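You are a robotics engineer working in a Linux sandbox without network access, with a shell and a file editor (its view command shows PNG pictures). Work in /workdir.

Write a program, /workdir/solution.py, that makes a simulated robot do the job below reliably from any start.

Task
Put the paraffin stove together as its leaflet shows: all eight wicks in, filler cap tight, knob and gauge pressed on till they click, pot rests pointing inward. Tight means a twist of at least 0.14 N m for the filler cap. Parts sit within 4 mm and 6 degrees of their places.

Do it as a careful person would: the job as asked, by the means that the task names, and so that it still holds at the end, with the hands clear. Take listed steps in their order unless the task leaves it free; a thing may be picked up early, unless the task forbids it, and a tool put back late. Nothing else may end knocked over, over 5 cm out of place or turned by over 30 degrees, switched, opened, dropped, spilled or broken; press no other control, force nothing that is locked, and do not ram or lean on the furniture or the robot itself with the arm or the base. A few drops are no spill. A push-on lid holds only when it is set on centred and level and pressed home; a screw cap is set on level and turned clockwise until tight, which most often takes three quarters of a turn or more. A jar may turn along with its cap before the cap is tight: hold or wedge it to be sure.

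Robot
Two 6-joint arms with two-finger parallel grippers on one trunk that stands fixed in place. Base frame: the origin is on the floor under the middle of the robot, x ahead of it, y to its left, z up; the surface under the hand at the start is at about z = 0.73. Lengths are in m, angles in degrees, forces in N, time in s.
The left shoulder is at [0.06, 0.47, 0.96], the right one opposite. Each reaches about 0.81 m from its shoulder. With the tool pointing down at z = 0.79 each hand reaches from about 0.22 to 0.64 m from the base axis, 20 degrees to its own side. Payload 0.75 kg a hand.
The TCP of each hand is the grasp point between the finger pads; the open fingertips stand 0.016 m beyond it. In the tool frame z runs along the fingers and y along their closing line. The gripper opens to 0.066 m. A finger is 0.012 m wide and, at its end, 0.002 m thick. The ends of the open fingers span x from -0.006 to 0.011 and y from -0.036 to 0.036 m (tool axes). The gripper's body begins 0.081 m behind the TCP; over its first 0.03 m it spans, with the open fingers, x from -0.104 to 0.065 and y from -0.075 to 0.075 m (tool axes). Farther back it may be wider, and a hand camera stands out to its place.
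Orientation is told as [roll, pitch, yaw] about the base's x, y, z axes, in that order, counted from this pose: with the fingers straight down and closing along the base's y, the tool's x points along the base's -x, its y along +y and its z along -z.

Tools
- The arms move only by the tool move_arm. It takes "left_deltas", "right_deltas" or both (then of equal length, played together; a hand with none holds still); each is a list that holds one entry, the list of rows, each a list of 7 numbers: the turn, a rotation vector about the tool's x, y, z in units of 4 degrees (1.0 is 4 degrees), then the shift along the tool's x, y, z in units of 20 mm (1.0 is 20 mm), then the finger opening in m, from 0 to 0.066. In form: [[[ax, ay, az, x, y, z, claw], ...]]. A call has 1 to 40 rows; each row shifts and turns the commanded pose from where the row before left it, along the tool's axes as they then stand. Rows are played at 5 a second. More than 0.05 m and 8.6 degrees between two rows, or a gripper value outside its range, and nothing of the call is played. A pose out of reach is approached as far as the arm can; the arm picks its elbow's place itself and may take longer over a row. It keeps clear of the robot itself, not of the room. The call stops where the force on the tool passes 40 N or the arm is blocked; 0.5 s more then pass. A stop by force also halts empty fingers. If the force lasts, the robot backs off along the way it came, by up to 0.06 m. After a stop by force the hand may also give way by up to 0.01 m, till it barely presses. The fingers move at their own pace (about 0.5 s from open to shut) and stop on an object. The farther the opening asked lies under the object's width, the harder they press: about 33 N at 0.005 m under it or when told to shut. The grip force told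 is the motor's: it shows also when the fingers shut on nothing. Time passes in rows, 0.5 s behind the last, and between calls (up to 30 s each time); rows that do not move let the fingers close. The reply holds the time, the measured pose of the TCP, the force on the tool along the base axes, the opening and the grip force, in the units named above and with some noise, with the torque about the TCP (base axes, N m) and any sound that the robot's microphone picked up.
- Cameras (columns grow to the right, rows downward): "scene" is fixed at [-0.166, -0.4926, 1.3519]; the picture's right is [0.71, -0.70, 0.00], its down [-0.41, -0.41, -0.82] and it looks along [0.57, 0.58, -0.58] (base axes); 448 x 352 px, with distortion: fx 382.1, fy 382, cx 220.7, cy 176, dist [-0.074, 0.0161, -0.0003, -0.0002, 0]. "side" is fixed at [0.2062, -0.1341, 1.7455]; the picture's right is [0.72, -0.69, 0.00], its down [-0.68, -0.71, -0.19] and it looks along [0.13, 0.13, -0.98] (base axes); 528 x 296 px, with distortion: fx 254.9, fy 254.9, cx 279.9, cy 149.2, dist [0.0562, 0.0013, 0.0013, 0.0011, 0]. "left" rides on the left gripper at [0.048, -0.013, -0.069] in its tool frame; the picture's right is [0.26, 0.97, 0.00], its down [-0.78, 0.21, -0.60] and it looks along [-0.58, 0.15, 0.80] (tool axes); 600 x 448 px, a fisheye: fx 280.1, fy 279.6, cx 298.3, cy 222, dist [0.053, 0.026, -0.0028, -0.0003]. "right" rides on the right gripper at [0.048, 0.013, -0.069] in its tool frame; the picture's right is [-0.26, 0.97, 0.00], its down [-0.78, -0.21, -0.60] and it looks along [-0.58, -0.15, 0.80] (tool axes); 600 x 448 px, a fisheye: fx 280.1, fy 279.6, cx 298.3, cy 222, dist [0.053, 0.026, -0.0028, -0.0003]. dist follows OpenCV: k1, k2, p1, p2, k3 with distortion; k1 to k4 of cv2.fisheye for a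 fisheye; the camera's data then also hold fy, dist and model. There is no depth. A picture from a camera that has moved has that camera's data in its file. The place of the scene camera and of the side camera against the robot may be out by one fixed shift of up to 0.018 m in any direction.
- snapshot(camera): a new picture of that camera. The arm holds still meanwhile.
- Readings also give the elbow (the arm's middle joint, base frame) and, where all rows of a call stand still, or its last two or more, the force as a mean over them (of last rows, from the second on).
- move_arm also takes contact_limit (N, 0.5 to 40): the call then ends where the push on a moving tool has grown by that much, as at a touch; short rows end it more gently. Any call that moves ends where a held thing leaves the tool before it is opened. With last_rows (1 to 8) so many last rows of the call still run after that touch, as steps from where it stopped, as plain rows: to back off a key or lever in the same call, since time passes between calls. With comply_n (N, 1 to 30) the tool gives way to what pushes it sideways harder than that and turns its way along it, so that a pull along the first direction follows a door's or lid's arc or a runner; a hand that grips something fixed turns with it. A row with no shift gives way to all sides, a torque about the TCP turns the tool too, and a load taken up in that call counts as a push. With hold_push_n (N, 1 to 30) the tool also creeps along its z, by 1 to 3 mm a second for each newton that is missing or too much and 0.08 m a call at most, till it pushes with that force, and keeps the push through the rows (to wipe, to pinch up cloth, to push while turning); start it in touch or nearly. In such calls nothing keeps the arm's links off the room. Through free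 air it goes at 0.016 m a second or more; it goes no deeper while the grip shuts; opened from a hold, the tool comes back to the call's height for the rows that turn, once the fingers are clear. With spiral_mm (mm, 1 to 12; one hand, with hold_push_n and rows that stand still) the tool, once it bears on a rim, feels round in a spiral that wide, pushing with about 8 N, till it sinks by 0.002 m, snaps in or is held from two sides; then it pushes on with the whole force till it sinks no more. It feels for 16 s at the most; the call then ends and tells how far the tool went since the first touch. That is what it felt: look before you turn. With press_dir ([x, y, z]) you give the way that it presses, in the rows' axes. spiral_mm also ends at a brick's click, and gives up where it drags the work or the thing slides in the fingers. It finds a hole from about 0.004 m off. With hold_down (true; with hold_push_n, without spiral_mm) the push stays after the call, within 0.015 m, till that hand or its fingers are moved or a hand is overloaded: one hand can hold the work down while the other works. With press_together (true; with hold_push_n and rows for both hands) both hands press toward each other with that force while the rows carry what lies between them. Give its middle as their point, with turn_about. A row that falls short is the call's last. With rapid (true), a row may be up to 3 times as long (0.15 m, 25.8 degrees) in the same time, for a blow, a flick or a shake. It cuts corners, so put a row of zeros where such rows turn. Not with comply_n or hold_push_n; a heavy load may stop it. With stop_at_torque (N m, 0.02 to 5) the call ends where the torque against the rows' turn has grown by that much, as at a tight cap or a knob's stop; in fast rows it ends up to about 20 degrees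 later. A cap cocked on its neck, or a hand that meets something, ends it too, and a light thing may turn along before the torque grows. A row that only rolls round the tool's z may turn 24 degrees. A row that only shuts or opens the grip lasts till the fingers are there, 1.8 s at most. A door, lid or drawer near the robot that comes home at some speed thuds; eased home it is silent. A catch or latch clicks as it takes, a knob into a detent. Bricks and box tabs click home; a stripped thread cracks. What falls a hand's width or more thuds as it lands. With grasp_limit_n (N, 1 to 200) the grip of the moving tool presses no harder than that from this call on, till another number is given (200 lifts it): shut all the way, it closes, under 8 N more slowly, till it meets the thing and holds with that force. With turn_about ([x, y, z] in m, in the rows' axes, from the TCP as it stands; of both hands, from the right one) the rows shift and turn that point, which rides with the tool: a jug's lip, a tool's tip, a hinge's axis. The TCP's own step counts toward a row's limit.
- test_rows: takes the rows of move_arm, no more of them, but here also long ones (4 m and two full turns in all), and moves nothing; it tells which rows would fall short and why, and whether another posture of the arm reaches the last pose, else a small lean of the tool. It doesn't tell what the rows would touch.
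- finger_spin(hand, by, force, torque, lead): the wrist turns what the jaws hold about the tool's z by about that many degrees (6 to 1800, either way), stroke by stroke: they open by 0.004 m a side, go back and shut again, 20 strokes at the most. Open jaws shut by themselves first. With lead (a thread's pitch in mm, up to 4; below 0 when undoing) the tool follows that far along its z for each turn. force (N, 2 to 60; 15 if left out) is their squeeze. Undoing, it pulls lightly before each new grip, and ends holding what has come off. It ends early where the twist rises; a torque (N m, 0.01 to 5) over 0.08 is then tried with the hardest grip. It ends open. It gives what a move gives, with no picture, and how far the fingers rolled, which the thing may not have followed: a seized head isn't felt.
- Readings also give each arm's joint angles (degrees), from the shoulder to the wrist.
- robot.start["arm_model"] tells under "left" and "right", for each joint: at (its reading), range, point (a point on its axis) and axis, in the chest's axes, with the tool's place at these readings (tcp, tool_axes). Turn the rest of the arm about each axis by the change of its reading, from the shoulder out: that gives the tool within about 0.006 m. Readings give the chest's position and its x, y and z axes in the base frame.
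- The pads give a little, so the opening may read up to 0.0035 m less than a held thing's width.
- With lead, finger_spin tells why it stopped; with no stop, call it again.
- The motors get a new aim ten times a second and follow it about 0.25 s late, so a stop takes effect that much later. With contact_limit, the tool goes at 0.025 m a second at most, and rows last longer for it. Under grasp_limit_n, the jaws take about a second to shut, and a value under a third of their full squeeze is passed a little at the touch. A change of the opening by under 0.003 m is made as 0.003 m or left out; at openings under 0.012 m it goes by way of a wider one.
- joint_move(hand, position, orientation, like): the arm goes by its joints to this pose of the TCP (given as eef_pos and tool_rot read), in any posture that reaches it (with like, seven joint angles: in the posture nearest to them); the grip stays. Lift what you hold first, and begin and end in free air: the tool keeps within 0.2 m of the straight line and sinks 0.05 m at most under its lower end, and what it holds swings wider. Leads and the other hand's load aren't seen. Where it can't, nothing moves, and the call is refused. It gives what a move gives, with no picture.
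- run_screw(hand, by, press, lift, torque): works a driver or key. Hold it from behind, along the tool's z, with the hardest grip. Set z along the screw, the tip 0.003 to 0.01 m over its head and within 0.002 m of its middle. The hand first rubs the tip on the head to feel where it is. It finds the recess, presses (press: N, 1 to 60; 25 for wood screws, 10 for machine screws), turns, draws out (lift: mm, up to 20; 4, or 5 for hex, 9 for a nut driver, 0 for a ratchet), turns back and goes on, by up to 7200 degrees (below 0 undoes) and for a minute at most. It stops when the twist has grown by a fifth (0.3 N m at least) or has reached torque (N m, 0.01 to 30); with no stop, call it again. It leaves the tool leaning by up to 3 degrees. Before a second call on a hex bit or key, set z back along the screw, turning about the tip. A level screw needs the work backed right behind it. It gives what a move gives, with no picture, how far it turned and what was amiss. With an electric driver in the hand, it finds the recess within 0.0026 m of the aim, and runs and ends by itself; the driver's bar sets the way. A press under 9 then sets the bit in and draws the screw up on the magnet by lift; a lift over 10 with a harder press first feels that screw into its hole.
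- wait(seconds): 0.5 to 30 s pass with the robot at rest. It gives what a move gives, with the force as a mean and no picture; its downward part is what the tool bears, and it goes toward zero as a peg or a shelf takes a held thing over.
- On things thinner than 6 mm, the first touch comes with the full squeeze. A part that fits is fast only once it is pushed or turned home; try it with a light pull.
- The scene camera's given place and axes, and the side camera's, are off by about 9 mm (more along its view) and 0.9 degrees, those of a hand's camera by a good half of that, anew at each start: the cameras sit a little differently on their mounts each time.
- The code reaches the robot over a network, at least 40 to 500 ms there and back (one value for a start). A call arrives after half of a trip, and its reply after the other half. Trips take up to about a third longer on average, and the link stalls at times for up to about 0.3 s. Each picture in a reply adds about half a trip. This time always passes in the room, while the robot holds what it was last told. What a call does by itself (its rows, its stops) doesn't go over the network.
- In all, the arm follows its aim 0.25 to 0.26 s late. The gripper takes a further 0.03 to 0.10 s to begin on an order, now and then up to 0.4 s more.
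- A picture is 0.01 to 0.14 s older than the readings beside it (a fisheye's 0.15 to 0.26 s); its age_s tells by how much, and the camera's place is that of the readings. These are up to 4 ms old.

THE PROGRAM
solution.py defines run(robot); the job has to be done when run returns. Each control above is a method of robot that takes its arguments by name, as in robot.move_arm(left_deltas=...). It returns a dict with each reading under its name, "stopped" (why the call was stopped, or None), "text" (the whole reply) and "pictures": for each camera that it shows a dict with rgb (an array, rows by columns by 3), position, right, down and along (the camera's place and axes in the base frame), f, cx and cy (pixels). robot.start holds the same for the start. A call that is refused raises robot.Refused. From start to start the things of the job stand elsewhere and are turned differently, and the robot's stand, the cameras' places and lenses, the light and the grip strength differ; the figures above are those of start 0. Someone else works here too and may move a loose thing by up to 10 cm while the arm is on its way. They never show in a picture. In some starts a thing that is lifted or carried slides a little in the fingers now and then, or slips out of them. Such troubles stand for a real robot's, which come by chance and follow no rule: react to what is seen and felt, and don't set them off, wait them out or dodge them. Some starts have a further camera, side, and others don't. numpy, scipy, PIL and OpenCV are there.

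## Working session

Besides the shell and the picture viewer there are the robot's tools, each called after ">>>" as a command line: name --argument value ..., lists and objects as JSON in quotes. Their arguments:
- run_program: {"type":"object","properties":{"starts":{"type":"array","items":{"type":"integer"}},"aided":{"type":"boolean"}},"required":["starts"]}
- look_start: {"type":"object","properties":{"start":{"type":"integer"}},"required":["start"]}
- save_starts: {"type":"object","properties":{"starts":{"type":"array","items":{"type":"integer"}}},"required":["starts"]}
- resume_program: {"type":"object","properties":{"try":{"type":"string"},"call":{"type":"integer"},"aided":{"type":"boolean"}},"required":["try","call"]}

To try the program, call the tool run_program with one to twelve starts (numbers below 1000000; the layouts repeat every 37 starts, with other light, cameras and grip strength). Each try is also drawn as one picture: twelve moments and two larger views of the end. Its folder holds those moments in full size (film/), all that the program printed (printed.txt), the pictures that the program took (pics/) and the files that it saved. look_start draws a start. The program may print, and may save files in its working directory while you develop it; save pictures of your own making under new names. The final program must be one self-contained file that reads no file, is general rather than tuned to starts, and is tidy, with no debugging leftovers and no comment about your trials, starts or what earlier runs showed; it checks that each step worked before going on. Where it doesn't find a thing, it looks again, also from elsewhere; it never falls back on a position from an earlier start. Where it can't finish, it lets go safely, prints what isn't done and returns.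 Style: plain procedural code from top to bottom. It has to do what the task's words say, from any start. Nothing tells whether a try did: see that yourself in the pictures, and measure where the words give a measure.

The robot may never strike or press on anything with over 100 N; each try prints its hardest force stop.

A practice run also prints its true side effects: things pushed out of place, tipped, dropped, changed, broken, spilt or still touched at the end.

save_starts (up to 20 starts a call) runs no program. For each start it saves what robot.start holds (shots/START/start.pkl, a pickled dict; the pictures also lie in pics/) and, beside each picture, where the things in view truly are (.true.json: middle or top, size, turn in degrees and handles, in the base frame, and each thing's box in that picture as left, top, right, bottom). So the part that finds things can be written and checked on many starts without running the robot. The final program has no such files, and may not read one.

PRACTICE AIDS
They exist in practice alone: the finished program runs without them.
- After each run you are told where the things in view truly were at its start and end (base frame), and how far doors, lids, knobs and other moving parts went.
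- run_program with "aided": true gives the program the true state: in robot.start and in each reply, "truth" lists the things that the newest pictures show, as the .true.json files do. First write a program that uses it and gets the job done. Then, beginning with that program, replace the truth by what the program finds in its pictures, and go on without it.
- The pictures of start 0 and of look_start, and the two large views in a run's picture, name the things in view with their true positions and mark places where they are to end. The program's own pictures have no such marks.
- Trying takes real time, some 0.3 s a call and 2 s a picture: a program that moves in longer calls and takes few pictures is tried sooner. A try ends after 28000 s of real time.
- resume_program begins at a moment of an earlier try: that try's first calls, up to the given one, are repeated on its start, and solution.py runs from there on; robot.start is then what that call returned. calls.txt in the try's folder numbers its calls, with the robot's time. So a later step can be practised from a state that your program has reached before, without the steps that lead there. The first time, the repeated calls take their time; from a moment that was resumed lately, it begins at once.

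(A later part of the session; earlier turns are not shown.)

```bash
cd /workdir && cat src/30_calib.py src/40_parts.py
```

```text
# ---------------------------------------------------------------- the tank
# Its frame has the origin on the table under its middle.

TUBES = [0.034 * turn("z", 22.5 + 45 * k)[:, 0] + [0, 0, 0.1] for k in range(8)]
SOCKETS = [0.084 * turn("z", 90 * k)[:, 0] + [0, 0, 0.095] for k in range(4)]
NECK = np.array([0.068, -0.068, 0.070])
KNOB_SPINDLE = np.array([-0.068, -0.068, 0.068])
GAUGE_SPINDLE = np.array([0.068, 0.068, 0.068])
DECK, PLATE, RIM = 0.056, 0.0923, 0.099


def at_height(point, height):
    return np.array([point[0], point[1], height])


def behind(points, eye, radius, bottom, top, bore=0.0):
    """Which points an upright cylinder or tube round the origin hides from the eye."""
    rays = eye - points
    first, last = (np.clip((level - points[:, 2]) / np.maximum(rays[:, 2], 1e-6), 0, 1) for level in (bottom, top))
    nearest = np.clip(-(points * rays)[:, :2].sum(axis=1) / (length(rays[:, :2]) ** 2 + 1e-12), first, last)
    radii = [length((points + share[:, None] * rays)[:, :2]) for share in (nearest, first, last)]
    return (last > first) & (radii[0] < radius) & (np.maximum(*radii[1:]) >= bore)


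def tank_outline(eye, view):
    """The edges of the tank that show from a place in its frame."""
    facing = heading(eye)
    hidden = np.degrees(np.arccos(min(1, 0.066 / length(eye[:2])))) + 6
    edges = [arc([0, 0, 0.0981], 0.0643, "any", 60, facing + hidden, facing + 360 - hidden),
             arc([0, 0, 0.0993], 0.0193, "light", 12, facing + 110, facing + 250), arc(at_height(NECK, 0.0696), 0.0093, "dark", 20),
             arc(at_height(KNOB_SPINDLE, 0.0556), 0.017, "red", 24), arc(at_height(GAUGE_SPINDLE, 0.0556), 0.017, "light", 24)]
    edges += [arc(at_height(tube, 0.0982), 0.0043, "dark", 12) for tube in TUBES]
    for socket in SOCKETS:
        for k in range(4):
            out, along = turn("z", 90 * k).T[:2]
            edges.append(line(socket + 0.0057 * out - 0.004 * along, socket + 0.0057 * out + 0.004 * along, out, "dark", 4))
    outline = np.concatenate(edges)
    outline = outline[unit(eye - outline[:, :3])[:, 2] > 0.17]
    return outline[~behind(outline[:, :3], eye, 0.063, 0.088, RIM) | (outline[:, 2] > 0.09)]


def spot_tubes(view, middle, half):
    """How well the ring of brass tubes shows in a view within half of a place, and its rough pose."""
    xs, ys = axes_round(middle, half + 0.045)
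    brass, seen = from_above(view, likeness(view.colour, "brass"), xs, ys, TABLE + 0.097)
    brass, found = brass * (seen > 0), []
    for yaw in range(0, 45, 5):
        ring = np.array(TUBES) @ turn("z", yaw).T
        match = filtered(brass, stamp(ring, 0.007)) - filtered(brass, stamp(ring @ turn("z", 22.5), 0.004))
        score, place = peaks(match, xs, ys)[0]
        found.append((score, pose(turn("z", yaw), place)))
    return max(found, key=lambda each: each[0])


def redness(view, tank):
    disc = arc(at_height(KNOB_SPINDLE, DECK), 0.012, "red", 24)[:, :3]
    return sample(likeness(view.colour, "red"), pixels_of(view, apply(tank, disc))).mean()


def sight_tank(views, middle, half):
    """Notes in each view that shows the bare tank how it stands against the camera; returns these views."""
    spotted = [(view, frame) for view in views for score, frame in [spot_tubes(view, middle, half)] if score > 0.25]
    if not spotted:
        return []

    def turned(frame, yaw):
        return frame @ pose(turn("z", 45 * round((yaw - heading(frame[:, 0])) / 45)))

    yaw = max(range(0, 360, 15), key=lambda yaw: sum(redness(view, turned(frame, yaw)) for view, frame in spotted))
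    return [view for view, frame in spotted if measure_tank(view, turned(frame, yaw), [5, 5, 5, 0.01, 0.01, 0.015])]


def measure_tank(view, guess, spread):
    fit = fit_outline([view], tank_outline, guess, spread)
    view.sight = Record(pose=inverse(view.camera) @ fit.pose, told=fit.told)
    view.fit = fit  #dev
    return fit.share > 0.6 and fit.count > 100


# ---------------------------------------------------------------- calibration

def finger_outline(eye, view):
    edges = []
    for side in (-1, 1):
        for start, end, outward, count, least in FINGER_LINES:
            if 1000 * (view.width / 2 - side * eye[1]) > least:
                edges.append(line(*on_finger([start, end], view.width, side), np.multiply(outward, [1, side, 1]), "dark", count))
    return np.concatenate(edges)


def fit_fingers(hand, views):
    """Finds how the camera sits on the hand from the outline of the fingers; tells whether that worked."""
    arm = arms[hand]
    for view in views:
        view.camera, view.free = arm.mount, np.ones_like(view.free)
    steps = np.arange(-0.018, 0.0181, 0.002)
    start = best_of(views, finger_outline, [pose(place=shift) for shift in grid(steps, steps, steps)])
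    fit = fit_outline(views, finger_outline, np.eye(4), [0.8] * 3 + [0.007] * 3, (10, 8, 6, 4, 3, 2, 1.5), start)
    if fit.share > 0.6:
        arm.mount = inverse(fit.pose) @ arm.mount
        arm.fingers = Record(pose=inverse(arm.mount), told=fit.told)
    return fit.share > 0.6


def whitened(sight, predicted, floor):
    """The miss between a measured pose and a predicted one, in units of what the measurement can tell."""
    doubt = 4 * np.linalg.inv(sight.told) + np.diag(np.square(floor))
    return np.linalg.solve(np.linalg.cholesky(doubt), to_vector(inverse(sight.pose) @ predicted))


def adjust_arms(views):
    """Finds each arm's joint offsets, its place and its camera's mount from sights of the tank. Returns their misses."""
    mounts = {hand: inverse(arm.fingers.pose) for hand, arm in arms.items()}
    spread = [1, 0.5, 0.5, 2.5, 3, 4, 0.006, 0.006, 0.006]

    def misses(values):
        world.tank = pose(turn("z", values[0]), [*values[1:3], TABLE])
        rest = []
        for (hand, arm), part in zip(arms.items(), values[3:].reshape(2, 15)):
            arm.offset, arm.shift, arm.mount = part[:6], part[6:9], from_vector(part[9:]) @ mounts[hand]
            rest += [part[:9] / spread, whitened(arm.fingers, inverse(arm.mount), [0.15] * 3 + [0.0002] * 3)]
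        sights = [whitened(view.sight, inverse(true_tool(view.hand, view.joints) @ arms[view.hand].mount) @ world.tank,
                           [0.08] * 3 + [0.00015] * 3) for view in views]
        return np.concatenate(sights + rest)

    first = views[-1].camera @ views[-1].sight.pose
    values = np.r_[heading(first[:, 0]), first[:2, 3], np.zeros(30)]
    scale = np.r_[1, 0.005, 0.005, np.tile(np.r_[spread, [0.3] * 3, [0.001] * 3], 2)]
    for loss in ("soft_l1", "cauchy"):
        values = least_squares(misses, values, x_scale=scale, loss=loss, f_scale=2, max_nfev=25).x
    return length(misses(values)[:6 * len(views)].reshape(-1, 6))


def plate_grey(views):
    """The colour of the tank's grey plate to a camera."""
    ring = apply(world.tank, arc([0, 0, PLATE], 0.049, "any", 60)[:, :3])
    return np.median([colour for view in views for pixels in [pixels_of(view, ring)]
                      for colour in sample(view.rgb, pixels)[sample(view.free, pixels) > 0.5]], axis=0)


# ---------------------------------------------------------------- the parts
# A part's frame has the origin under its middle; a pot rest's is under its post, with x along its bar.
# Rings are the level circles that show as edges: radius, height, colour step and which side of them shows.

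SHAPES = {
    "cap": Record(radius=0.0163, height=0.017, hollow=False, tint="black", side="any",
                  rings=[(0.0163, 0.017, "any", "far"), (0.0163, 0, "any", "near")]),
    "gauge": Record(radius=0.013, height=0.022, hollow=False, tint="white", side="any",
                    rings=[(0.0086, 0.022, "dark", "all"), (0.013, 0.021, "light", "far")]),
    "knob": Record(radius=0.014, height=0.021, hollow=False, tint="red", side="any",
                   rings=[(0.014, 0.021, "red", "far"), (0.014, 0, "any", "near")]),
    "wick": Record(radius=0.0037, height=0.062, hollow=False, tint="white", side="any",
                   rings=[(0.0036, 0.0616, "any", "all"), (0.0036, 0.0004, "any", "near")]),
    "inner sleeve": Record(radius=0.0255, height=0.074, hollow=True, tint="steel", side="any",
                           rings=[(0.023, 0.0735, "dark", "all"), (0.0254, 0.0735, "light", "far"), (0.0254, 0, "dark", "near"),
                                  (0.023, 0, "any", "far")]),
    "outer sleeve": Record(radius=0.0443, height=0.068, hollow=True, tint="soot", side="dark",
                           rings=[(0.0421, 0.0668, "dark", "all"), (0.0443, 0.0668, "any", "far"), (0.0443, 0, "dark", "near"),
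                                  (0.0421, 0, "light", "far")]),
    "heat shield": Record(radius=0.0605, height=0.088, hollow=True, tint="white", side="any",
                          rings=[(0.058, 0.087, "dark", "all"), (0.0605, 0.087, "light", "far"), (0.0605, 0, "any", "near"),
                                 (0.058, 0, "any", "far")]),
    "flame spreader": Record(radius=0.029, height=0.0115, hollow=False, tint="brass", side=None,
                             rings=[(0.029, 0.0115, "brass", "all")])}
POST = np.array([[-0.0046, -0.0046, 0], [0.0046, 0.0046, 0.148]])
BAR = np.array([[0.0046, -0.0046, 0.138], [0.05, 0.0046, 0.148]])
SPINE = np.concatenate([grid([0], [0], np.linspace(0.005, 0.143, 18)), grid(np.linspace(0.008, 0.045, 6), [0], [0.143])])
RACKS = {"wick": Record(holes=grid([-0.018, 0.018], [-0.054, -0.018, 0.018, 0.054], [0.006]), depth=0.02, rise=0.062, tilt=0),
         "pot rest": Record(holes=grid([0.0008], [-0.063, -0.021, 0.021, 0.063], [0.016]), depth=0.028, rise=0.04, tilt=3.3)}


def height_of(kind):
    return BAR[1, 2] if kind == "pot rest" else SHAPES[kind].height


def radius_of(kind):
    return BAR[1, 0] if kind == "pot rest" else SHAPES[kind].radius


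def seeing(views, point, count=3):
    """The views that have a point in their free part and look at it most steeply."""
    views = [view for view in views if apply(inverse(view.camera), point)[2] > 0
             and sample(view.free, pixels_of(view, point[None]))[0] > 0.5]
    return sorted(views, key=lambda view: unit(point - view.camera[:3, 3])[2])[:count]


def colour_at(views, points):
    """The median colour of these points in the views that see them."""
    colours = [sample(view.colour, pixels)[sample(view.free, pixels) > 0.5]
               for view in views for pixels in [pixels_of(view, points)]]
    colours = np.concatenate(colours + [np.zeros((0, 3))])
    return np.median(colours, axis=0) if len(colours) else np.full(3, 9.0)


def lying(frame):
    return frame[2, 2] < 0.95


def round_outline(kind, tipped):
    """A function that gives the edges of a round part, upright or tipped over, as they show from a place in its frame."""
    shape = SHAPES[kind]

    def outline_from(eye, view):
        rings = shape.rings
        if tipped:
            rings = [(shape.radius, end, "any", "all" if way * (eye[2] - end) > 0.03 else "near") for end, way in ((0, -1), (shape.height, 1))]
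        facing, half = heading(eye), np.degrees(np.arccos(min(1, shape.radius / length(eye[:2]))))
        spans = {"all": (0, 360), "far": (facing + half, facing + 360 - half), "near": (facing - half, facing + half)}
        edges = [arc([0, 0, height], radius, step, int((16 + 800 * radius) * np.ptp(spans[part]) / 360), *spans[part])
                 for radius, height, step, part in rings]
        for out in [turn("z", facing + way * half)[:, 0] for way in (-1, 1) if shape.side and half > 20]:
            step = "any" if tipped else shape.side
            edges.append(line(shape.radius * out, shape.radius * out + [0, 0, shape.height], out, step, int(250 * shape.height)))
        outline = np.concatenate(edges)
        return outline[(length(outline[:, :2]) > shape.radius - 0.001) | (outline[:, 2] > 0.001)
                       | ~behind(outline[:, :3], eye, 1, shape.height - 0.001, shape.height, shape.radius - 0.004)]

    return outline_from


def looks_like(kind, views, frame):
    shape = SHAPES[kind]
    radius, height = (shape.radius - 0.001, shape.height - 0.012) if shape.hollow else (0.82 * shape.radius, shape.height)
    score = likeness(colour_at(views, apply(frame, arc([0, 0, height], radius, "any", 16)[:, :3])), shape.tint)
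    if kind == "gauge":
        score = min(score, likeness(colour_at(views, apply(frame, [[0, 0, height]])), "orange"))
    return score


def spot_round(kind, views, middle, half):
    """The rough pose of a round part that stands on the table within half of a place, or None."""
    shape = SHAPES[kind]
    xs, ys = axes_round(middle, np.add(half, shape.radius + 0.005))
    ring, found = arc([0, 0, 0], shape.radius, "any", int(6000 * shape.radius)), []
    for match, place in peaks(edge_match(edge_map(views, xs, ys, TABLE + shape.height), ring), xs, ys, 6):
        colour = looks_like(kind, seeing(views, place + [0, 0, shape.height]), pose(place=place))
        if match > 0.3 and colour > (0.12 if shape.hollow and match > 0.42 else 0.3):
            found.append((match * np.sqrt(colour), pose(place=place)))
    return max(found, key=lambda each: each[0])[1] if found else None


def on_side(kind, place, yaw):
    """The pose of a round part that lies on its side with its middle over a place."""
    shape = SHAPES[kind]
    return pose(turn("z", yaw) @ turn("y", 90), place + [0, 0, shape.radius]) @ pose(place=(0, 0, -shape.height / 2))


def spot_tipped(kind, views, middle, half):
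    """Rough poses of a round part that lies on its side within half of a place."""
    shape = SHAPES[kind]
    xs, ys = axes_round(middle, np.add(half, shape.height))
    corners = np.multiply([[1, -1, 0], [1, 1, 0], [-1, 1, 0], [-1, -1, 0]], [shape.height / 2, shape.radius, 0])
    edges, matches = edge_map(views, xs, ys, TABLE + 1.4 * shape.radius), []
    for yaw in range(0, 180, 6):
        turned = corners @ turn("z", yaw).T
        sides = [edge_match(edges, line(a, b, unit(a + b), "any", 40), 2 * CELL) for a, b in zip(turned, np.roll(turned, 1, axis=0))]
        matches.append(np.prod(np.maximum(sides, 0) + 0.02, axis=0))
    yaws = 6 * np.argmax(matches, axis=0)
    return [on_side(kind, place, yaws[xs.searchsorted(place[0]), ys.searchsorted(place[1])])
            for _, place in peaks(np.max(matches, axis=0), xs, ys, 8)]


def spot_pattern(image, xs, ys, spots, gaps, radius, yaws):
    """How well and where a map is high at the spots of a pattern and low at its gaps."""
    found = []
    for yaw in yaws:
        axes = turn("z", yaw)
        match, place = peaks(filtered(image, stamp(spots @ axes.T, radius)) - filtered(image, stamp(gaps @ axes.T, radius)), xs, ys)[0]
        found.append((match, pose(axes, place)))
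    return max(found, key=lambda each: each[0])


def spot_rack(kind, views, middle, half, yaws, holes):
    """How well and where the tops of the wicks or pot rests in these holes of their rack show."""
    xs, ys = axes_round(middle, np.add(half, 0.1))
    if kind == "wick":
        white = mean_likeness(views, "white", xs, ys, TABLE + 0.066)
        gaps = np.concatenate([holes + shift for shift in grid([-0.012, 0.012], [-0.012, 0.012], [0])])
        return spot_pattern(white, xs, ys, holes, gaps, 0.004, yaws)
    black = mean_likeness(views, "black", xs, ys, TABLE + 0.16)
    bars = np.concatenate([holes + [x, 0, 0] for x in np.arange(0.009, 0.054, 0.004)])
    gaps = np.concatenate([bars + [0, y, 0] for y in (-0.016, 0.016)] + [holes + [x, 0, 0] for x in (-0.006, 0.068)])
    return spot_pattern(black, xs, ys, bars, gaps, 0.005, yaws)


def spot_fallen(part, views):
    """Rough poses of a pot rest that lies about, from a random search among thin dark shapes where nothing else is known."""
    xs, ys = axes_round(part.pose[:3, 3], 0.27)
    zs, chance = TABLE + np.arange(0.004, 0.11, 2 * CELL), np.random.default_rng(0)
    black = np.stack([mean_likeness(views, "black", xs, ys, z) for z in zs], axis=2)
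    thin = ndimage.uniform_filter(black, (3, 3, 1)) - ndimage.uniform_filter(black, (15, 15, 1))
    thin[thin > 0.12] *= gaps(with_radius(grid(xs, ys, zs)[thin.ravel() > 0.12]), solids(part)).min(axis=1) > 0.003
    if thin.max() <= 0.12:
        return []

    def scores(frames):
        cells = (SPINE @ frames[:, :3, :3].swapaxes(1, 2) + frames[:, None, :3, 3] - [xs[0], ys[0], zs[0]]) / [CELL, CELL, 2 * CELL]
        return ndimage.map_coordinates(thin, np.moveaxis(cells, -1, 0), order=1).mean(axis=1)

    corners, others = chance.choice(grid(xs, ys, zs)[thin.ravel() > 0.12], (2, 400000))
    fitting = np.argsort(np.abs(length(corners - others) - 0.1))[:30000]
    posts = unit(corners - others)[fitting]
    bars = unit(np.cross(posts, chance.normal(size=posts.shape)))
    frames = np.tile(np.eye(4), (len(posts), 1, 1))
    frames[:, :3] = np.stack([bars, np.cross(posts, bars), posts, corners[fitting] - 0.143 * posts], axis=2)
    frames = frames[np.argsort(-scores(frames))[:40]]
    for size in (1, 1, 0.7, 0.5, 0.3):
        nudges = np.array([pose(place=SPINE[10]) @ from_vector(vector) @ pose(place=-SPINE[10])
                           for vector in chance.normal(size=(300, 6)) * size * [3, 3, 20, 0.003, 0.003, 0.006]])
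        frames = np.array([frame @ nudges[scores(frame @ nudges).argmax()] for frame in frames])
    frames = frames[np.argsort(-scores(frames))]
    return [frame for k, frame in enumerate(frames) if all(length(apply(frame - other, SPINE)).max() > 0.015 for other in frames[:k])][:5]


def spot_tank(views, middle, half, yaws):
    """How well and where the tank's green deck shows, whatever stands on it."""
    xs, ys = axes_round(middle, np.add(half, 0.1))
    border = np.concatenate([arc(corner, 0.045, "any", 7, heading(corner) - 45, heading(corner) + 45)
                             for corner in grid([-0.057, 0.057], [-0.057, 0.057], [0])]
                            + [line(*np.array([[0.102, -0.057, 0], [0.102, 0.057, 0]]) @ turn("z", yaw).T, turn("z", yaw)[:, 0], "any", 11)
                               for yaw in range(0, 360, 90)])
    inside, outside = (border[:, :3] + way * border[:, 6:9] for way in (-0.009, 0.012))
    return spot_pattern(mean_likeness(views, "green", xs, ys, TABLE + 0.04), xs, ys, inside, outside, 0.007, yaws)


def box_outline(eye, low, high):
    """The edges of a box that show against what lies behind it, and those of its lighter top."""
    edges, bounds = [], np.array([low, high])
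    for along, a, b in ((0, 1, 2), (1, 2, 0), (2, 0, 1)):
        for i, j in ((0, 0), (0, 1), (1, 0), (1, 1)):
            ends, out = bounds.copy(), np.zeros(3)
            ends[:, a], ends[:, b], out[[a, b]] = bounds[i, a], bounds[j, b], [i - 0.5, j - 0.5]
            faces, count = np.count_nonzero((eye - ends[0]) * out > 0), 4 + int(250 * (high[along] - low[along]))
            if faces == 1:
                edges.append(line(*ends, unit(out), "any", count))
            elif faces == 2 and out[2] > 0:
                edges.append(line(*ends, unit(out * [1, 1, 0]), "light", count))
    return np.concatenate(edges)


def through_box(points, eye, low, high):
    """Which points lie on a ray from the eye that passes through a box, before or behind them."""
    shares = (np.array([low, high])[:, None] - eye) / (points - eye + 1e-12)
    return np.maximum(shares.min(axis=0).max(axis=1), 0) < shares.max(axis=0).min(axis=1)


def rest_outline(sunk):
    """A function that gives the edges of a pot rest whose post is hidden up to a height."""
    def outline_from(eye, view):
        post = POST + [[0, 0, sunk], [0, 0, 0]]
        edges = [box_outline(eye, *post), box_outline(eye, *BAR)]
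        outline = np.concatenate([part[~through_box(part[:, :3] + 3e-4 * part[:, 6:9], eye, *other)]
                                  for part, other in zip(edges, (BAR, post))])
        return outline[(outline[:, 2] > sunk) | (sunk == 0)]

    return outline_from
```

```bash
cd /workdir && cat src/45_survey.py src/50_motion.py src/60_plan.py
```

```text
# ---------------------------------------------------------------- looking round

SURVEY = [(0.52, 0.30, 12), (0.42, 0.30, 0), (0.29, 0.28, 0), (0.29, 0.04, 0), (0.39, 0.05, 8), (0.46, 0.08, 20)]
WORKSPACE = ([0.47, 0.0], [0.26, 0.42])
TABLE_TOP = ([0.5, 0.0], [0.3, 0.85])


def survey_poses(hand, roll):
    return [pose(leaning(0, lean, SIDE[hand] * roll / 3), [x, -SIDE[hand] * y, 1.02]) for x, y, lean in SURVEY]


def viewing_pose(hand, point, distance, roll, swing, lean):
    """A reachable pose, well above the table, with a point in the free part of the picture; or None."""
    bearing = heading(point - SHOULDER[hand])
    for share, farther, more in grid([1, 0.6, 0.2], [0, 0.04, 0.09, 0.14], np.arange(0, 60 - lean, 3)):
        axes = turn("z", bearing + share * swing) @ turn("y", -lean - more) @ turn("z", -share * swing) @ DOWN @ turn("z", roll)
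        tool = pose(axes, point - axes @ ((distance + farther) * np.array([-0.2, 0, 0.98]) + arms[hand].mount[:3, 3]))
        joints = joints_for(hand, tool)
        if joints is not None and joints[2] > 32 and tool[2, 3] > 0.95 and tool[0, 3] < 0.56:
            return tool
    return None


def glance(hand, tool):
    """Takes a picture from a pose high above everything."""
    follow(hand, [joints_for(hand, tool)], grip=OPEN)
    return snap(hand)


def learn_camera(hand):
    """Finds a camera's place on its hand, and its rough colours, from the fingers against the wall."""
    arm = arms[hand]
    for lean in (50, 60, 40):
        views = [glance(hand, pose(leaning(0, lean), [0.42, -SIDE[hand] * 0.25, 1.08]))]
        set_grip(hand, 0.04)
        views.append(snap(hand))
        arm.grey = 0.6 * np.median(views[0].rgb[views[0].free > 0], axis=0)
        if fit_fingers(hand, [refresh(view) for view in views]):
            return
    raise Trouble("the %s camera does not make out its fingers" % hand)


def calibrate(roll):
    """Looks over the table and round the tank with each hand, and fits the arms to what was seen. Returns the views."""
    views, sights = [], []
    follow("right", [joints_for("right", home("right"))])
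    for hand in HANDS:
        learn_camera(hand)
        views += [glance(hand, tool) for tool in survey_poses(hand, roll)]
        sights += sight_tank([view for view in views if view.hand == hand], [0.52, 0.05], 0.24)
        if not sights:
            raise Trouble("the tank is not in sight")
        middle = at_height(np.median([(view.camera @ view.sight.pose)[:3, 3] for view in sights], axis=0), TABLE + 0.1)
        tools = [viewing_pose(hand, middle, 0.24, *way) for way in ((-120, 0, 6), (-50, 60, 20), (0, 0, 30), (50, -60, 20), (120, 0, 6))]
        close = [glance(hand, tool) for tool in tools if tool is not None]
        views, sights = views + close, sights + sight_tank(close, middle, 0.08)
        follow(hand, [joints_for(hand, home(hand))])
    adjust_arms(sights)
    for hand in HANDS:
        arms[hand].grey = plate_grey([refresh(view) for view in sights if view.hand == hand])
    sights = [view for view in views if measure_tank(refresh(view), world.tank, [1, 1, 1, 0.003, 0.003, 0.003])]
    misses = adjust_arms(sights)
    LOG("calibration", misses.round(1), *[(arm.offset, arm.shift * 1000) for arm in arms.values()])  #dev
    if min(sum(view.hand == hand and miss < 5 for view, miss in zip(sights, misses)) for hand in HANDS) < 5:
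        raise Trouble("the views of the tank disagree")
    return [refresh(view) for view in views]


def look_round(roll):
    """Views of the whole table and of the wanted part's place; with a roll, more of them and with the hands turned by it."""
    views, places = [], [top_of(part.kind, part.pose) for part in [world.wanted] if part]
    for hand in HANDS:
        points = [*places, *grid([0.36, 0.58] if roll else [], [-SIDE[hand] * 0.24, -SIDE[hand] * 0.06], [TABLE + 0.03])]
        for tool in survey_poses(hand, roll) + [viewing_pose(hand, point, 0.3, SIDE[hand] * roll, 0, 0) for point in points]:
            if tool is not None:
                travel(hand, tool, OPEN)
                views.append(snap(hand))
    return views


def look_aside():
    """Views of the table to the left and to the right of the stove's parts."""
    views = []
    for hand in HANDS:
        for x, y, lean in ((0.3, 0.52, 0), (0.42, 0.5, 0), (0.52, 0.52, 15), (0.45, 0.64, 8), (0.3, 0.64, 0)):
            travel(hand, pose(leaning(0, lean), [x, -SIDE[hand] * y, 1.06]), OPEN)
            views.append(snap(hand))
    return views


def at_rest(station, frame):
    """How a part that was set upright into a station comes to lean there."""
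    return pivoted(frame, turn("y", station.tilt), [0, 0, station.depth / 2])


def by_posts(rack, views):
    """The bars of the pot rests also fit a rack that is turned round or one hole further on; their dark posts decide."""
    posts = np.concatenate([RACKS["pot rest"].holes + [0.003, 0, height] for height in (0.05, 0.07, 0.09)])
    ways = [rack @ pose(turn("z", yaw), (x, y, 0)) for yaw, x in ((0, 0), (180, 0.062)) for y in (0, -0.042, 0.042)]
    return min(ways, key=lambda way: sum(colour_at(views, apply(way, [post]))[0] for post in posts))


def find_parts(views):
    """Notes where each part and the two racks stand."""
    loose = {kind: spot_round(kind, views, *WORKSPACE) for kind in SHAPES if kind != "wick"}
    racks = {kind: spot_rack(kind, views, *WORKSPACE, range(0, 180, 3), rack.holes) for kind, rack in RACKS.items()}
    LOG("racks", [round(float(match), 2) for match, _ in racks.values()])  #dev
    missing = [kind for kind, frame in loose.items() if frame is None] + [kind for kind, (match, _) in racks.items() if match < 0.2]
    if missing:
        raise Trouble("not in sight: " + ", ".join(missing))
    world.racks = {"wick": racks["wick"][1], "pot rest": by_posts(racks["pot rest"][1], views)}
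    world.holes = [Record(kind=kind, pose=world.racks[kind] @ pose(turn("z", spin), place), place=place, depth=rack.depth, rise=rack.rise,
                          tilt=rack.tilt, play=0.0008, on_tank=False, misses=0)
                   for kind, spins in (("wick", [0]), ("pot rest", [0, 90, 180, 270]))
                   for rack in [RACKS[kind]] for spin in spins for place in rack.holes]
    standing = ([(kind, frame, None) for kind, frame in loose.items()]
                + [(hole.kind, at_rest(hole, hole.pose), hole) for hole in world.holes[:12]])
    world.parts = [Record(kind=kind, pose=frame, hole=hole, held=False, fitted=False, fallen=False, goal=None, mishaps=[])
                   for kind, frame, hole in standing]
    skin = np.concatenate([apply(part.pose, corners_of(part.kind)) for part in world.parts])
    world.low, world.high = skin[:, :2].min(axis=0), skin[:, :2].max(axis=0)
    world.back = max(world.high[0] + 0.025, world.tank[0, 3] + 0.16)
    map_room(views)


def map_room(views):
    """Notes the places among the parts and on the bare top to their left, each with its distance from strange things."""
    xs, ys = np.arange(world.low[0], world.back - 0.05, CELL), np.arange(world.low[1], world.high[1] + 0.2, CELL)
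    bare = np.zeros((len(xs), len(ys)))
    for low, high in ((-0.15, 0), (0.06, 0.12)):
        patch = grid(xs[:100:5], world.high[1] + np.linspace(low, high, 10), [TABLE])
        colour = colour_at([view for view in views if view.hand == "left"], patch)
        bare += mean_likeness(views, (colour, (1.2, 0.2, 0.25)), xs, ys, TABLE)
    bare = (ndimage.median_filter(bare, 7) > 0.45) | (ys < world.high[1])
    room = CELL * ndimage.distance_transform_edt(np.pad(bare, [(0, 0), (0, 1)]))[:, :-1]
    world.spots = np.c_[grid(xs[::5], ys[::5]), room[::5, ::5].ravel()]


# ---------------------------------------------------------------- keeping clear
# A solid is an upright block with rounded corners, or a ring; a hand and its load are sets of spheres.

FINGER_SECTIONS = np.array([[-81, -26, 26, 8, 30], [-48, -24, 28, 6, 26], [-25, -16, 17, 4, 20], [0, -7, 11.7, 1.5, 9],
                            [15.8, -1.6, 8.9, 0, 2.7]])
FINGER_POINTS = np.array([[x, out, z] for z in (15.8, 12, 8, 4, 0, -5, -10, -15, -20, -26, -33, -40, -48, -57, -66)
                          for section in [[np.interp(z, FINGER_SECTIONS[:, 0], column) for column in FINGER_SECTIONS.T[1:]]]
                          for x in np.linspace(*section[:2], 4) for out in section[2:]])
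BODY = np.array(grid([-17, 17], np.linspace(-68, 68, 9), [-88, -104], [9]).tolist() + [[0, y, -96, 16] for y in range(-60, 61, 24)]
                + [[-45, 0, -112, 32], [-76, -8, -112, 30], [-76, 8, -112, 30], [44, 0, -100, 22]]
                + [[0, 0, z, 42] for z in (-140, -170, -200)]) / 1000


def solid(frame, low, high, radius=0.0, half=(0, 0), middle=(0, 0, 0), wall=1.0):
    x, y, z = apply(frame, middle)
    return [x, y, np.radians(heading(frame[:, 0])), *half, radius, wall, z + low, z + high]


def tank_solids(tank):
    return ([solid(tank, 0, DECK, 0.045, (0.057, 0.057)), solid(tank, 0, PLATE, 0.0646),
             solid(tank, 0, RIM, 0.0646, wall=0.004), solid(tank, 0, 0.1, 0.0405), solid(tank, -0.02, 0, 0.0115, middle=NECK)]
            + [solid(tank, -0.04, 0, 0, (0.0085, 0.0085), socket) for socket in SOCKETS]
            + [solid(tank, -0.02, 0, 0.004, middle=spindle) for spindle in (KNOB_SPINDLE, GAUGE_SPINDLE)])


def rack_solids():
    """The bases of the two racks, and the pot rests' sleeves on theirs."""
    if not world.racks:
        return []
    wicks, rests = world.racks["wick"], world.racks["pot rest"]
    return [solid(wicks, 0, 0.026, 0, (0.036, 0.072)), solid(rests, 0, 0.016, 0, (0.05, 0.082), (0.027, 0, 0)),
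            solid(rests, 0, 0.044, 0, (0.009, 0.072))]


def part_solids(kind, frame):
    if kind == "pot rest" and lying(frame):
        return [solid(frame, -0.005, 0.005, 0.005, middle=point) for point in SPINE]
    if kind == "pot rest":
        return ([solid(frame, -0.023, 0.023, 0, (0.0055, 0.0045), (0, 0, z)) for z in (0.023, 0.069, 0.115)]
                + [solid(frame, -0.006, 0.006, 0, (0.0275, 0.005), (0.0225, 0, 0.143))])
    shape = SHAPES[kind]
    if lying(frame):
        level = pose(turn("z", heading(frame[:, 2])), apply(frame, [0, 0, shape.height / 2]))
        half = apply(inverse(level) @ frame, corners_of(kind)).max(axis=0)
        return [solid(level, -half[2], half[2], 0, half[:2])]
    if kind == "flame spreader":
        return [solid(frame, 0, shape.height, shape.radius), solid(frame, 0, 0.026, 0.0065)]
    return [solid(frame, 0, shape.height, shape.radius, wall=0.0025 if shape.hollow else 1.0)]


def solids(*left_out, tank=None):
    """The robot's own slab and all that is known to stand on the table, but for these parts."""
    rows = [solid(pose(), 0, 0.84, 0, (0.18, 0.65)), solid(pose(place=(world.back + 0.5, 0, TABLE)), 0, 0.3, 0, (0.5, 2))]
    rows += rack_solids() + tank_solids(world.tank if tank is None else tank)
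    for part in world.parts:
        if not part.held and not any(part is other for other in left_out):
            rows += part_solids(part.kind, part.pose)
    return np.array(rows)


def gaps(spheres, rows):
    """How far each sphere is from each solid."""
    x, y, yaw, half_x, half_y, radius, wall, low, high = np.asarray(rows).T
    local = (spheres[..., :1] - x + 1j * (spheres[..., 1:2] - y)) * np.exp(-1j * yaw)
    across, along = np.abs(local.real) - half_x, np.abs(local.imag) - half_y
    flat = np.hypot(np.maximum(across, 0), np.maximum(along, 0)) + np.minimum(np.maximum(across, along), 0) - radius
    flat, up = np.maximum(flat, -flat - wall), np.maximum(low - spheres[..., 2:3], spheres[..., 2:3] - high)
    return np.hypot(np.maximum(flat, 0), np.maximum(up, 0)) + np.minimum(np.maximum(flat, up), 0) - spheres[..., 3:]


def with_radius(points, radius=0.0):
    return np.c_[points, np.full(len(points), radius)]


def corners_of(kind):
    """Points on a part's skin, in its own frame."""
    if kind == "pot rest":
        return np.concatenate([grid([-0.005, 0.005], [-0.005, 0.005], np.linspace(0, 0.148, 12)),
                               grid(np.linspace(0.01, 0.05, 4), [-0.005, 0.005], [0.138, 0.148])])
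    shape = SHAPES[kind]
    return np.concatenate([arc([0, 0, z], shape.radius, "any", int(6 + 400 * shape.radius))[:, :3]
                           for z in np.linspace(0, shape.height, 2 + int(shape.height / 0.025))])


def arm_spheres(hand, joints, opening, loaded):
    arm = arms[hand]
    tool, points, _ = linkage(hand, joints + arm.offset)
    tool = shifted(tool, *arm.shift)
    fingers = np.concatenate([on_finger(FINGER_POINTS, opening, side) for side in (-1, 1)])
    spheres = np.concatenate([with_radius(fingers), BODY, [[0.05, 0.013 * SIDE[hand], -0.078, 0.024]]])
    spheres[:, :3] = apply(tool, spheres[:, :3])
    load = apply(tool @ arm.held, corners_of(arm.load.kind)) if loaded and arm.load else np.zeros((0, 3))
    return np.concatenate([spheres, with_radius(np.linspace(spheres[-2, :3], points[2], 7), 0.042), with_radius(load)])


def arm_solids(hand, spare):
    """An arm and its load as they stand, with some room to spare."""
    arm, tool = arms[hand], tool_now(hand)
    spheres = np.concatenate([arm_spheres(hand, arm.joints, arm.width, False), with_radius([backed(tool, 0.04)[:3, 3]], 0.03)])
    rows = [solid(pose(place=place), -radius, radius, radius) for *place, radius in spheres if radius > 0.015]
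    rows += part_solids(arm.load.kind, tool @ arm.held) if arm.load else []
    return np.array(rows) + np.multiply([0, 0, 0, 0, 0, 1, 0, -1, 1], spare)


def clearance(hand, joints, opening, rows, loaded=False):
    """The least gap between an arm, with or without its load, and the solids or the table; the bulky parts need more."""
    spheres = arm_spheres(hand, joints, opening, loaded)
    lowest = spheres[:, 2] - spheres[:, 3]
    gap = np.minimum(gaps(spheres, rows[rows[:, 8] > lowest.min() - 0.04]).min(axis=1, initial=0.04), lowest - TABLE)
    return (gap - (spheres[:, 3] > 0) * np.clip(gap * 2 / 3, 0, 0.008)).min()


# ---------------------------------------------------------------- moving

def between(start, end, share):
    change = Rotation.from_matrix(start[:3, :3].T @ end[:3, :3]).as_rotvec()
    return pose(start[:3, :3] @ Rotation.from_rotvec(change * share).as_matrix(), start[:3, 3] + share * (end[:3, 3] - start[:3, 3]))


def backed(tool, distance):
    return tool @ pose(place=(0, 0, -distance))


def straight_path(hand, corners):
    """Joint angles along straight lines from where the tool is through these poses."""
    path, start = [], tool_now(hand)
    for end in corners:
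        count = 1 + int(length(end[:3, 3] - start[:3, 3]) / 0.02)
        path += [joints_for(hand, between(start, end, k / count)) for k in range(1, count + 1)]
        start = end
    if any(joints is None for joints in path):
        raise Trouble("the %s arm does not reach along its way" % hand)
    return path


def slide(hand, *corners, step=0.012, **options):
    return follow(hand, straight_path(hand, corners), step, **options)


def waypoints(hand, joints):
    """Joint angles with the tool turned as it is at these, but higher or to the side."""
    tool = true_tool(hand, joints)
    asides = [[0, 0]] + [distance * turn("z", bearing)[:2, 0] for distance in (0.05, 0.12, 0.2) for bearing in range(0, 360, 45)]
    tools = [shifted(tool, *aside, rise) for aside in asides for rise in (0, 0.04, 0.09, 0.15, 0.22)][1:]
    widest = max(abs(tool[1, 3]) + 0.01, 0.5)
    found = [joints_for(hand, tool) for tool in tools if tool[2, 3] < 1.16 and 0.19 < tool[0, 3] and abs(tool[1, 3]) < widest]
    return [other for other in found if other is not None and other[2] > min(joints[2], 30) - 2 and abs(other[5] - joints[5]) < 90]


def route(hand, goal, opening):
    """The shortest way to these joint angles, by way of others, that keeps clear of everything."""
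    nodes = [arms[hand].joints, goal]
    rows = np.concatenate([solids(), arm_solids(OTHER[hand], 0.025)])
    at_ends = np.minimum([clearance(hand, joints, opening, rows, True) for joints in nodes], 0.01) - 0.002
    ends = np.array([true_tool(hand, joints)[:3, 3] for joints in nodes])

    def lack_at(joints):
        wanted = min(0.025, *(at_ends + 0.2 * length(true_tool(hand, joints)[:3, 3] - ends)))
        return max(wanted - clearance(hand, joints, opening, rows, True), 0)

    def toll(start, end):
        lack = 0
        for joints in in_rows(hand, start, [end], 0.015):
            lack = max(lack, lack_at(joints))
            if lack > 0.012:
                return np.inf
        return 40 * lack

    if toll(*nodes) == 0:
        return [goal]
    nodes = np.array(nodes + [joints for end in nodes for joints in waypoints(hand, end) if lack_at(joints) == 0])
    places = np.array([np.r_[true_tool(hand, joints)[:3, 3] * [1, 1, 0.6], joints / 1000] for joints in nodes])
    costs, tried = length(places[:, None] - places) + 0.03, set()
    for _ in range(2000):
        totals, onward = dijkstra(costs, indices=1, return_predecessors=True)
        if totals[0] == np.inf:
            break
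        path = [0]
        while path[-1] != 1:
            path.append(onward[path[-1]])
        untried = [(a, b) for a, b in zip(path, path[1:]) if (a, b) not in tried]
        if not untried:
            LOG("   route", len(path) - 1, "legs", len(tried), "tried", "cost %.2f" % totals[0])  #dev
            return list(np.repeat(nodes[path[1:]], 2, axis=0))[:-1]
        for a, b in untried:
            tried.add((a, b))
            costs[a, b] = costs[b, a] = costs[a, b] + toll(nodes[a], nodes[b])
    raise Trouble("there is no clear way for the %s arm" % hand)


def home(hand):
    return pose(DOWN, [0.24, -SIDE[hand] * 0.40, 1.08])


def go_home(hand):
    if length(tool_now(hand)[:3, 3] - home(hand)[:3, 3]) > 0.05:
        follow(hand, route(hand, joints_for(hand, home(hand)), arms[hand].width))


def travel(hand, tool, grip=None, last=0.0):
    """Takes the other arm, if it is empty, out of the way and moves the tool to a pose; the last stretch is straight down."""
    if not arms[OTHER[hand]].load:
        go_home(OTHER[hand])
    goal, above = joints_for(hand, tool), joints_for(hand, shifted(tool, z=last))
    if goal is None:
        raise Trouble("the %s arm does not reach its goal" % hand)
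    opening = max(arms[hand].width, grip or 0)
    follow(hand, route(hand, goal if above is None else above, opening) + [goal], 0.02 if arms[hand].load else 0.035, grip)


def settle(hand, tool, points, tolerance, tries=6):
    """Moves straight to a pose until these points of the tool's frame are right, seen from above."""
    for attempt in range(tries):
        misses = apply(tool_now(hand), points) - apply(tool, points)
        LOG("   settle", attempt, misses[0] * 1000)  #dev
        if length(misses * [1, 1, 0.5]).max() < tolerance * (1 + 0.15 * attempt):
            return
        slide(hand, tool, step=0.008)


def joint_moves(hand, point):
    """How far a point of the tool shifts and how the tool turns, in a column for one degree of each joint."""
    tool, points, axes = linkage(hand, arms[hand].joints + arms[hand].offset)
    return np.c_[np.radians(np.cross(axes, apply(tool, point) - points)), axes].T


def press(hand, force):
    """Leans on what the fingers touch, straight down with about this force."""
    arm = arms[hand]
    torques = np.degrees((arm.force - [0, 0, force]) @ joint_moves(hand, PINCH)[:3])
    return send(hand, in_rows(hand, arm.aim, [arm.aim + torques / STIFFNESS] * 4, 0.005))


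# ---------------------------------------------------------------- choosing how to hold a part
# A station is a place where a part can stand: its pose there, how deep it sits in its hole, and how high it must rise.

PINCH = np.array([0.0036, 0, 0.012])
GRASPS = {"cap": (0.009, 0.0326), "gauge": (0.011, 0.026), "knob": (0.011, 0.028), "wick": (0.0545, 0.008),
          "inner sleeve": (0.058, 0.051), "outer sleeve": (0.061, 0.0025), "heat shield": (0.076, 0.0025),
          "flame spreader": (0.0195, 0.013)}


def hold_at(point, bearing, lean, width, cost=0.0, roll=0.0):
    """A way to hold something: the tool's pose in that thing's frame."""
    axes = leaning(bearing, lean, roll)
    return Record(tool=pose(axes, point - axes @ PINCH), point=np.array(point), width=width,
                  opening=min(width + (0.012 if width > 0.005 else 0.009), OPEN), cost=cost + (abs(lean) / 25) ** 1.5 - min(lean, 0) / 20)


def holds(part):
    kind = part.kind
    if kind == "pot rest":
        flat = [hold_at([0, -0.003 * np.sign(bearing), height], bearing, lean, 0.009, 40 * (0.113 - height) - (lean / 25) ** 1.5 + lean / 45)
                for height, bearing, lean in grid([0.113, 0.075, 0.035], [0, 90, -90], [45, 60, 68, 76, 90, 105, 120, 135]) if lying(part.pose)]
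        return ([hold_at([0.002, 0, 0.134], bearing, lean, 0.01) for bearing in (0, 180) for lean in range(-30, 61, 10)]
                + [hold_at([0, 0, 0.113], bearing, lean, 0.009) for bearing in (90, -90) for lean in (45, 52, 60, 68)] + flat)
    height, width = GRASPS[kind]
    walls = [side * (SHAPES[kind].radius - width / 2) for side in (-1, 1)] if width < 0.005 else [0]
    ways = [(lean, 0) for lean in range(-20, 51, 10)] + [way for way in grid([42, 50, 58, 75, 90, 110], [0, 180]) if lying(part.pose)]
    return [hold_at([0, wall, height], 0, lean, width, roll=roll) for wall in walls for lean, roll in ways]


def rough_holds(part):
    """Holds from above anywhere on a fallen pot rest, which serve only to move it."""
    members = ([pose(place=(0, 0, height)) for height in (0.012, 0.04, 0.08, 0.113)]
               + [pose(turn("y", 90), (out, 0, 0.143)) for out in (0.025, 0.04)])
    tools = [member @ pose(axes, 0.003 * unit(axes[:, 2] * [-1, -1, 0]) - axes @ PINCH) for member in members
             for way in grid(range(0, 360, 90), range(15, 166, 15), [0, 180]) for axes in [leaning(*way)]]
    return [Record(tool=tool, width=0.0095, opening=0.021, cost=2 * (1 + down) + 10 * length(apply(tool, PINCH) - SPINE[12]))
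            for tool in tools for down in [(part.pose @ tool)[2, 2]] if down < -0.4]


def strain(joints, margin=True):
    """What it costs to work with the arm stretched or a joint near its stop; infinite where it can't."""
    if joints is None or joints[2] < (31 if margin else 17):
        return np.inf
    near_stop = np.maximum(10 - np.minimum(joints - JOINT_LOW, JOINT_HIGH - joints), 0)
    return ((max(55 - joints[2], 0) / 15) ** 2 + near_stop.sum() / 8 + 5 * max(near_stop.max() - 8.5, 0) + (joints[5] / 130) ** 4
            + (max(35 - joints[4], 0) / 10) ** 2)


def best_stance(hand, kind, hold, station, rows, margin=True):
    """The cheapest turn of a part at a station for a hold: its cost and the part's pose."""
    options = []
    if length(station.pose[:2, 3] - SHOULDER[hand][:2]) > 0.82:
        return np.inf, None
    for spin in [0] if kind == "pot rest" else range(0, 360, 15):
        frame = station.pose @ pose(turn("z", spin))
        tool = frame @ hold.tool
        joints = joints_for(hand, tool)
        if strain(joints, margin) < np.inf:
            path = [joints] + [joints_for(hand, other) for other in
                               (backed(tool, 0.018), backed(tool, 0.045), shifted(tool, z=station.rise + 0.015))]
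            strains = [strain(joints, margin) for joints in path]
            if max(strains) < np.inf and np.ptp([joints[5] for joints in path]) < 90:
                options.append((max(strains[0], 0.7 * max(strains)), frame, path))
    best = (np.inf, None)
    rows = rows[gaps(with_radius([station.pose[:3, 3]]), rows)[0] < 0.3]
    for cost, frame, path in sorted(options, key=lambda each: each[0]):
        if cost >= best[0] - 0.1:
            break
        own = np.concatenate([rows, part_solids(kind, frame)]) if margin else rows
        for joints, others in zip(path, (own, own, own, rows)):
            gap = clearance(hand, joints, hold.opening, others)
            cost += np.inf if gap < (0.0015 if margin else -0.003) else 0.3 * max(0.004 - gap, 0) / 0.001
            if cost >= best[0]:
                break
        else:
            best = cost, frame
    return best


def plan_ways(part, stations):
    """For each station, the cost of taking a part there, if need be by way of the others, and the first hop of that way.

    A low part is best held upright at its seat, since a leaning hand's camera does not see over the burner.
    """
    stations, rows = [station_of(part)] + stations, solids(part)
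    grips = [(hand, number, hold) for hand in HANDS for number, hold in enumerate(holds(part))]
    tight = stations[0] if lying(part.pose) else None
    low = part.kind in ("cap", "gauge", "knob")
    costs = np.array([[best_stance(hand, part.kind, hold, station, rows, station is not tight)[0] + hold.cost / 2
                       + (low and station.on_tank) * hold.cost ** 3 + 3 * part.mishaps.count((hand, number, station.on_tank))
                       for hand, number, hold in grips] for station in stations])
    pairs = costs[:, None] + costs
    totals, previous = dijkstra(pairs.min(axis=2) + 4, indices=0, return_predecessors=True)
    ways = []
    for end, goal in enumerate(stations[1:], 1):
        first = end
        while previous[first] > 0:
            first = previous[first]
        hand, number, hold = grips[pairs[0, first].argmin()]
        ways.append(Record(cost=totals[end], goal=goal, station=stations[first], hand=hand, number=number, hold=hold))
    return ways
```

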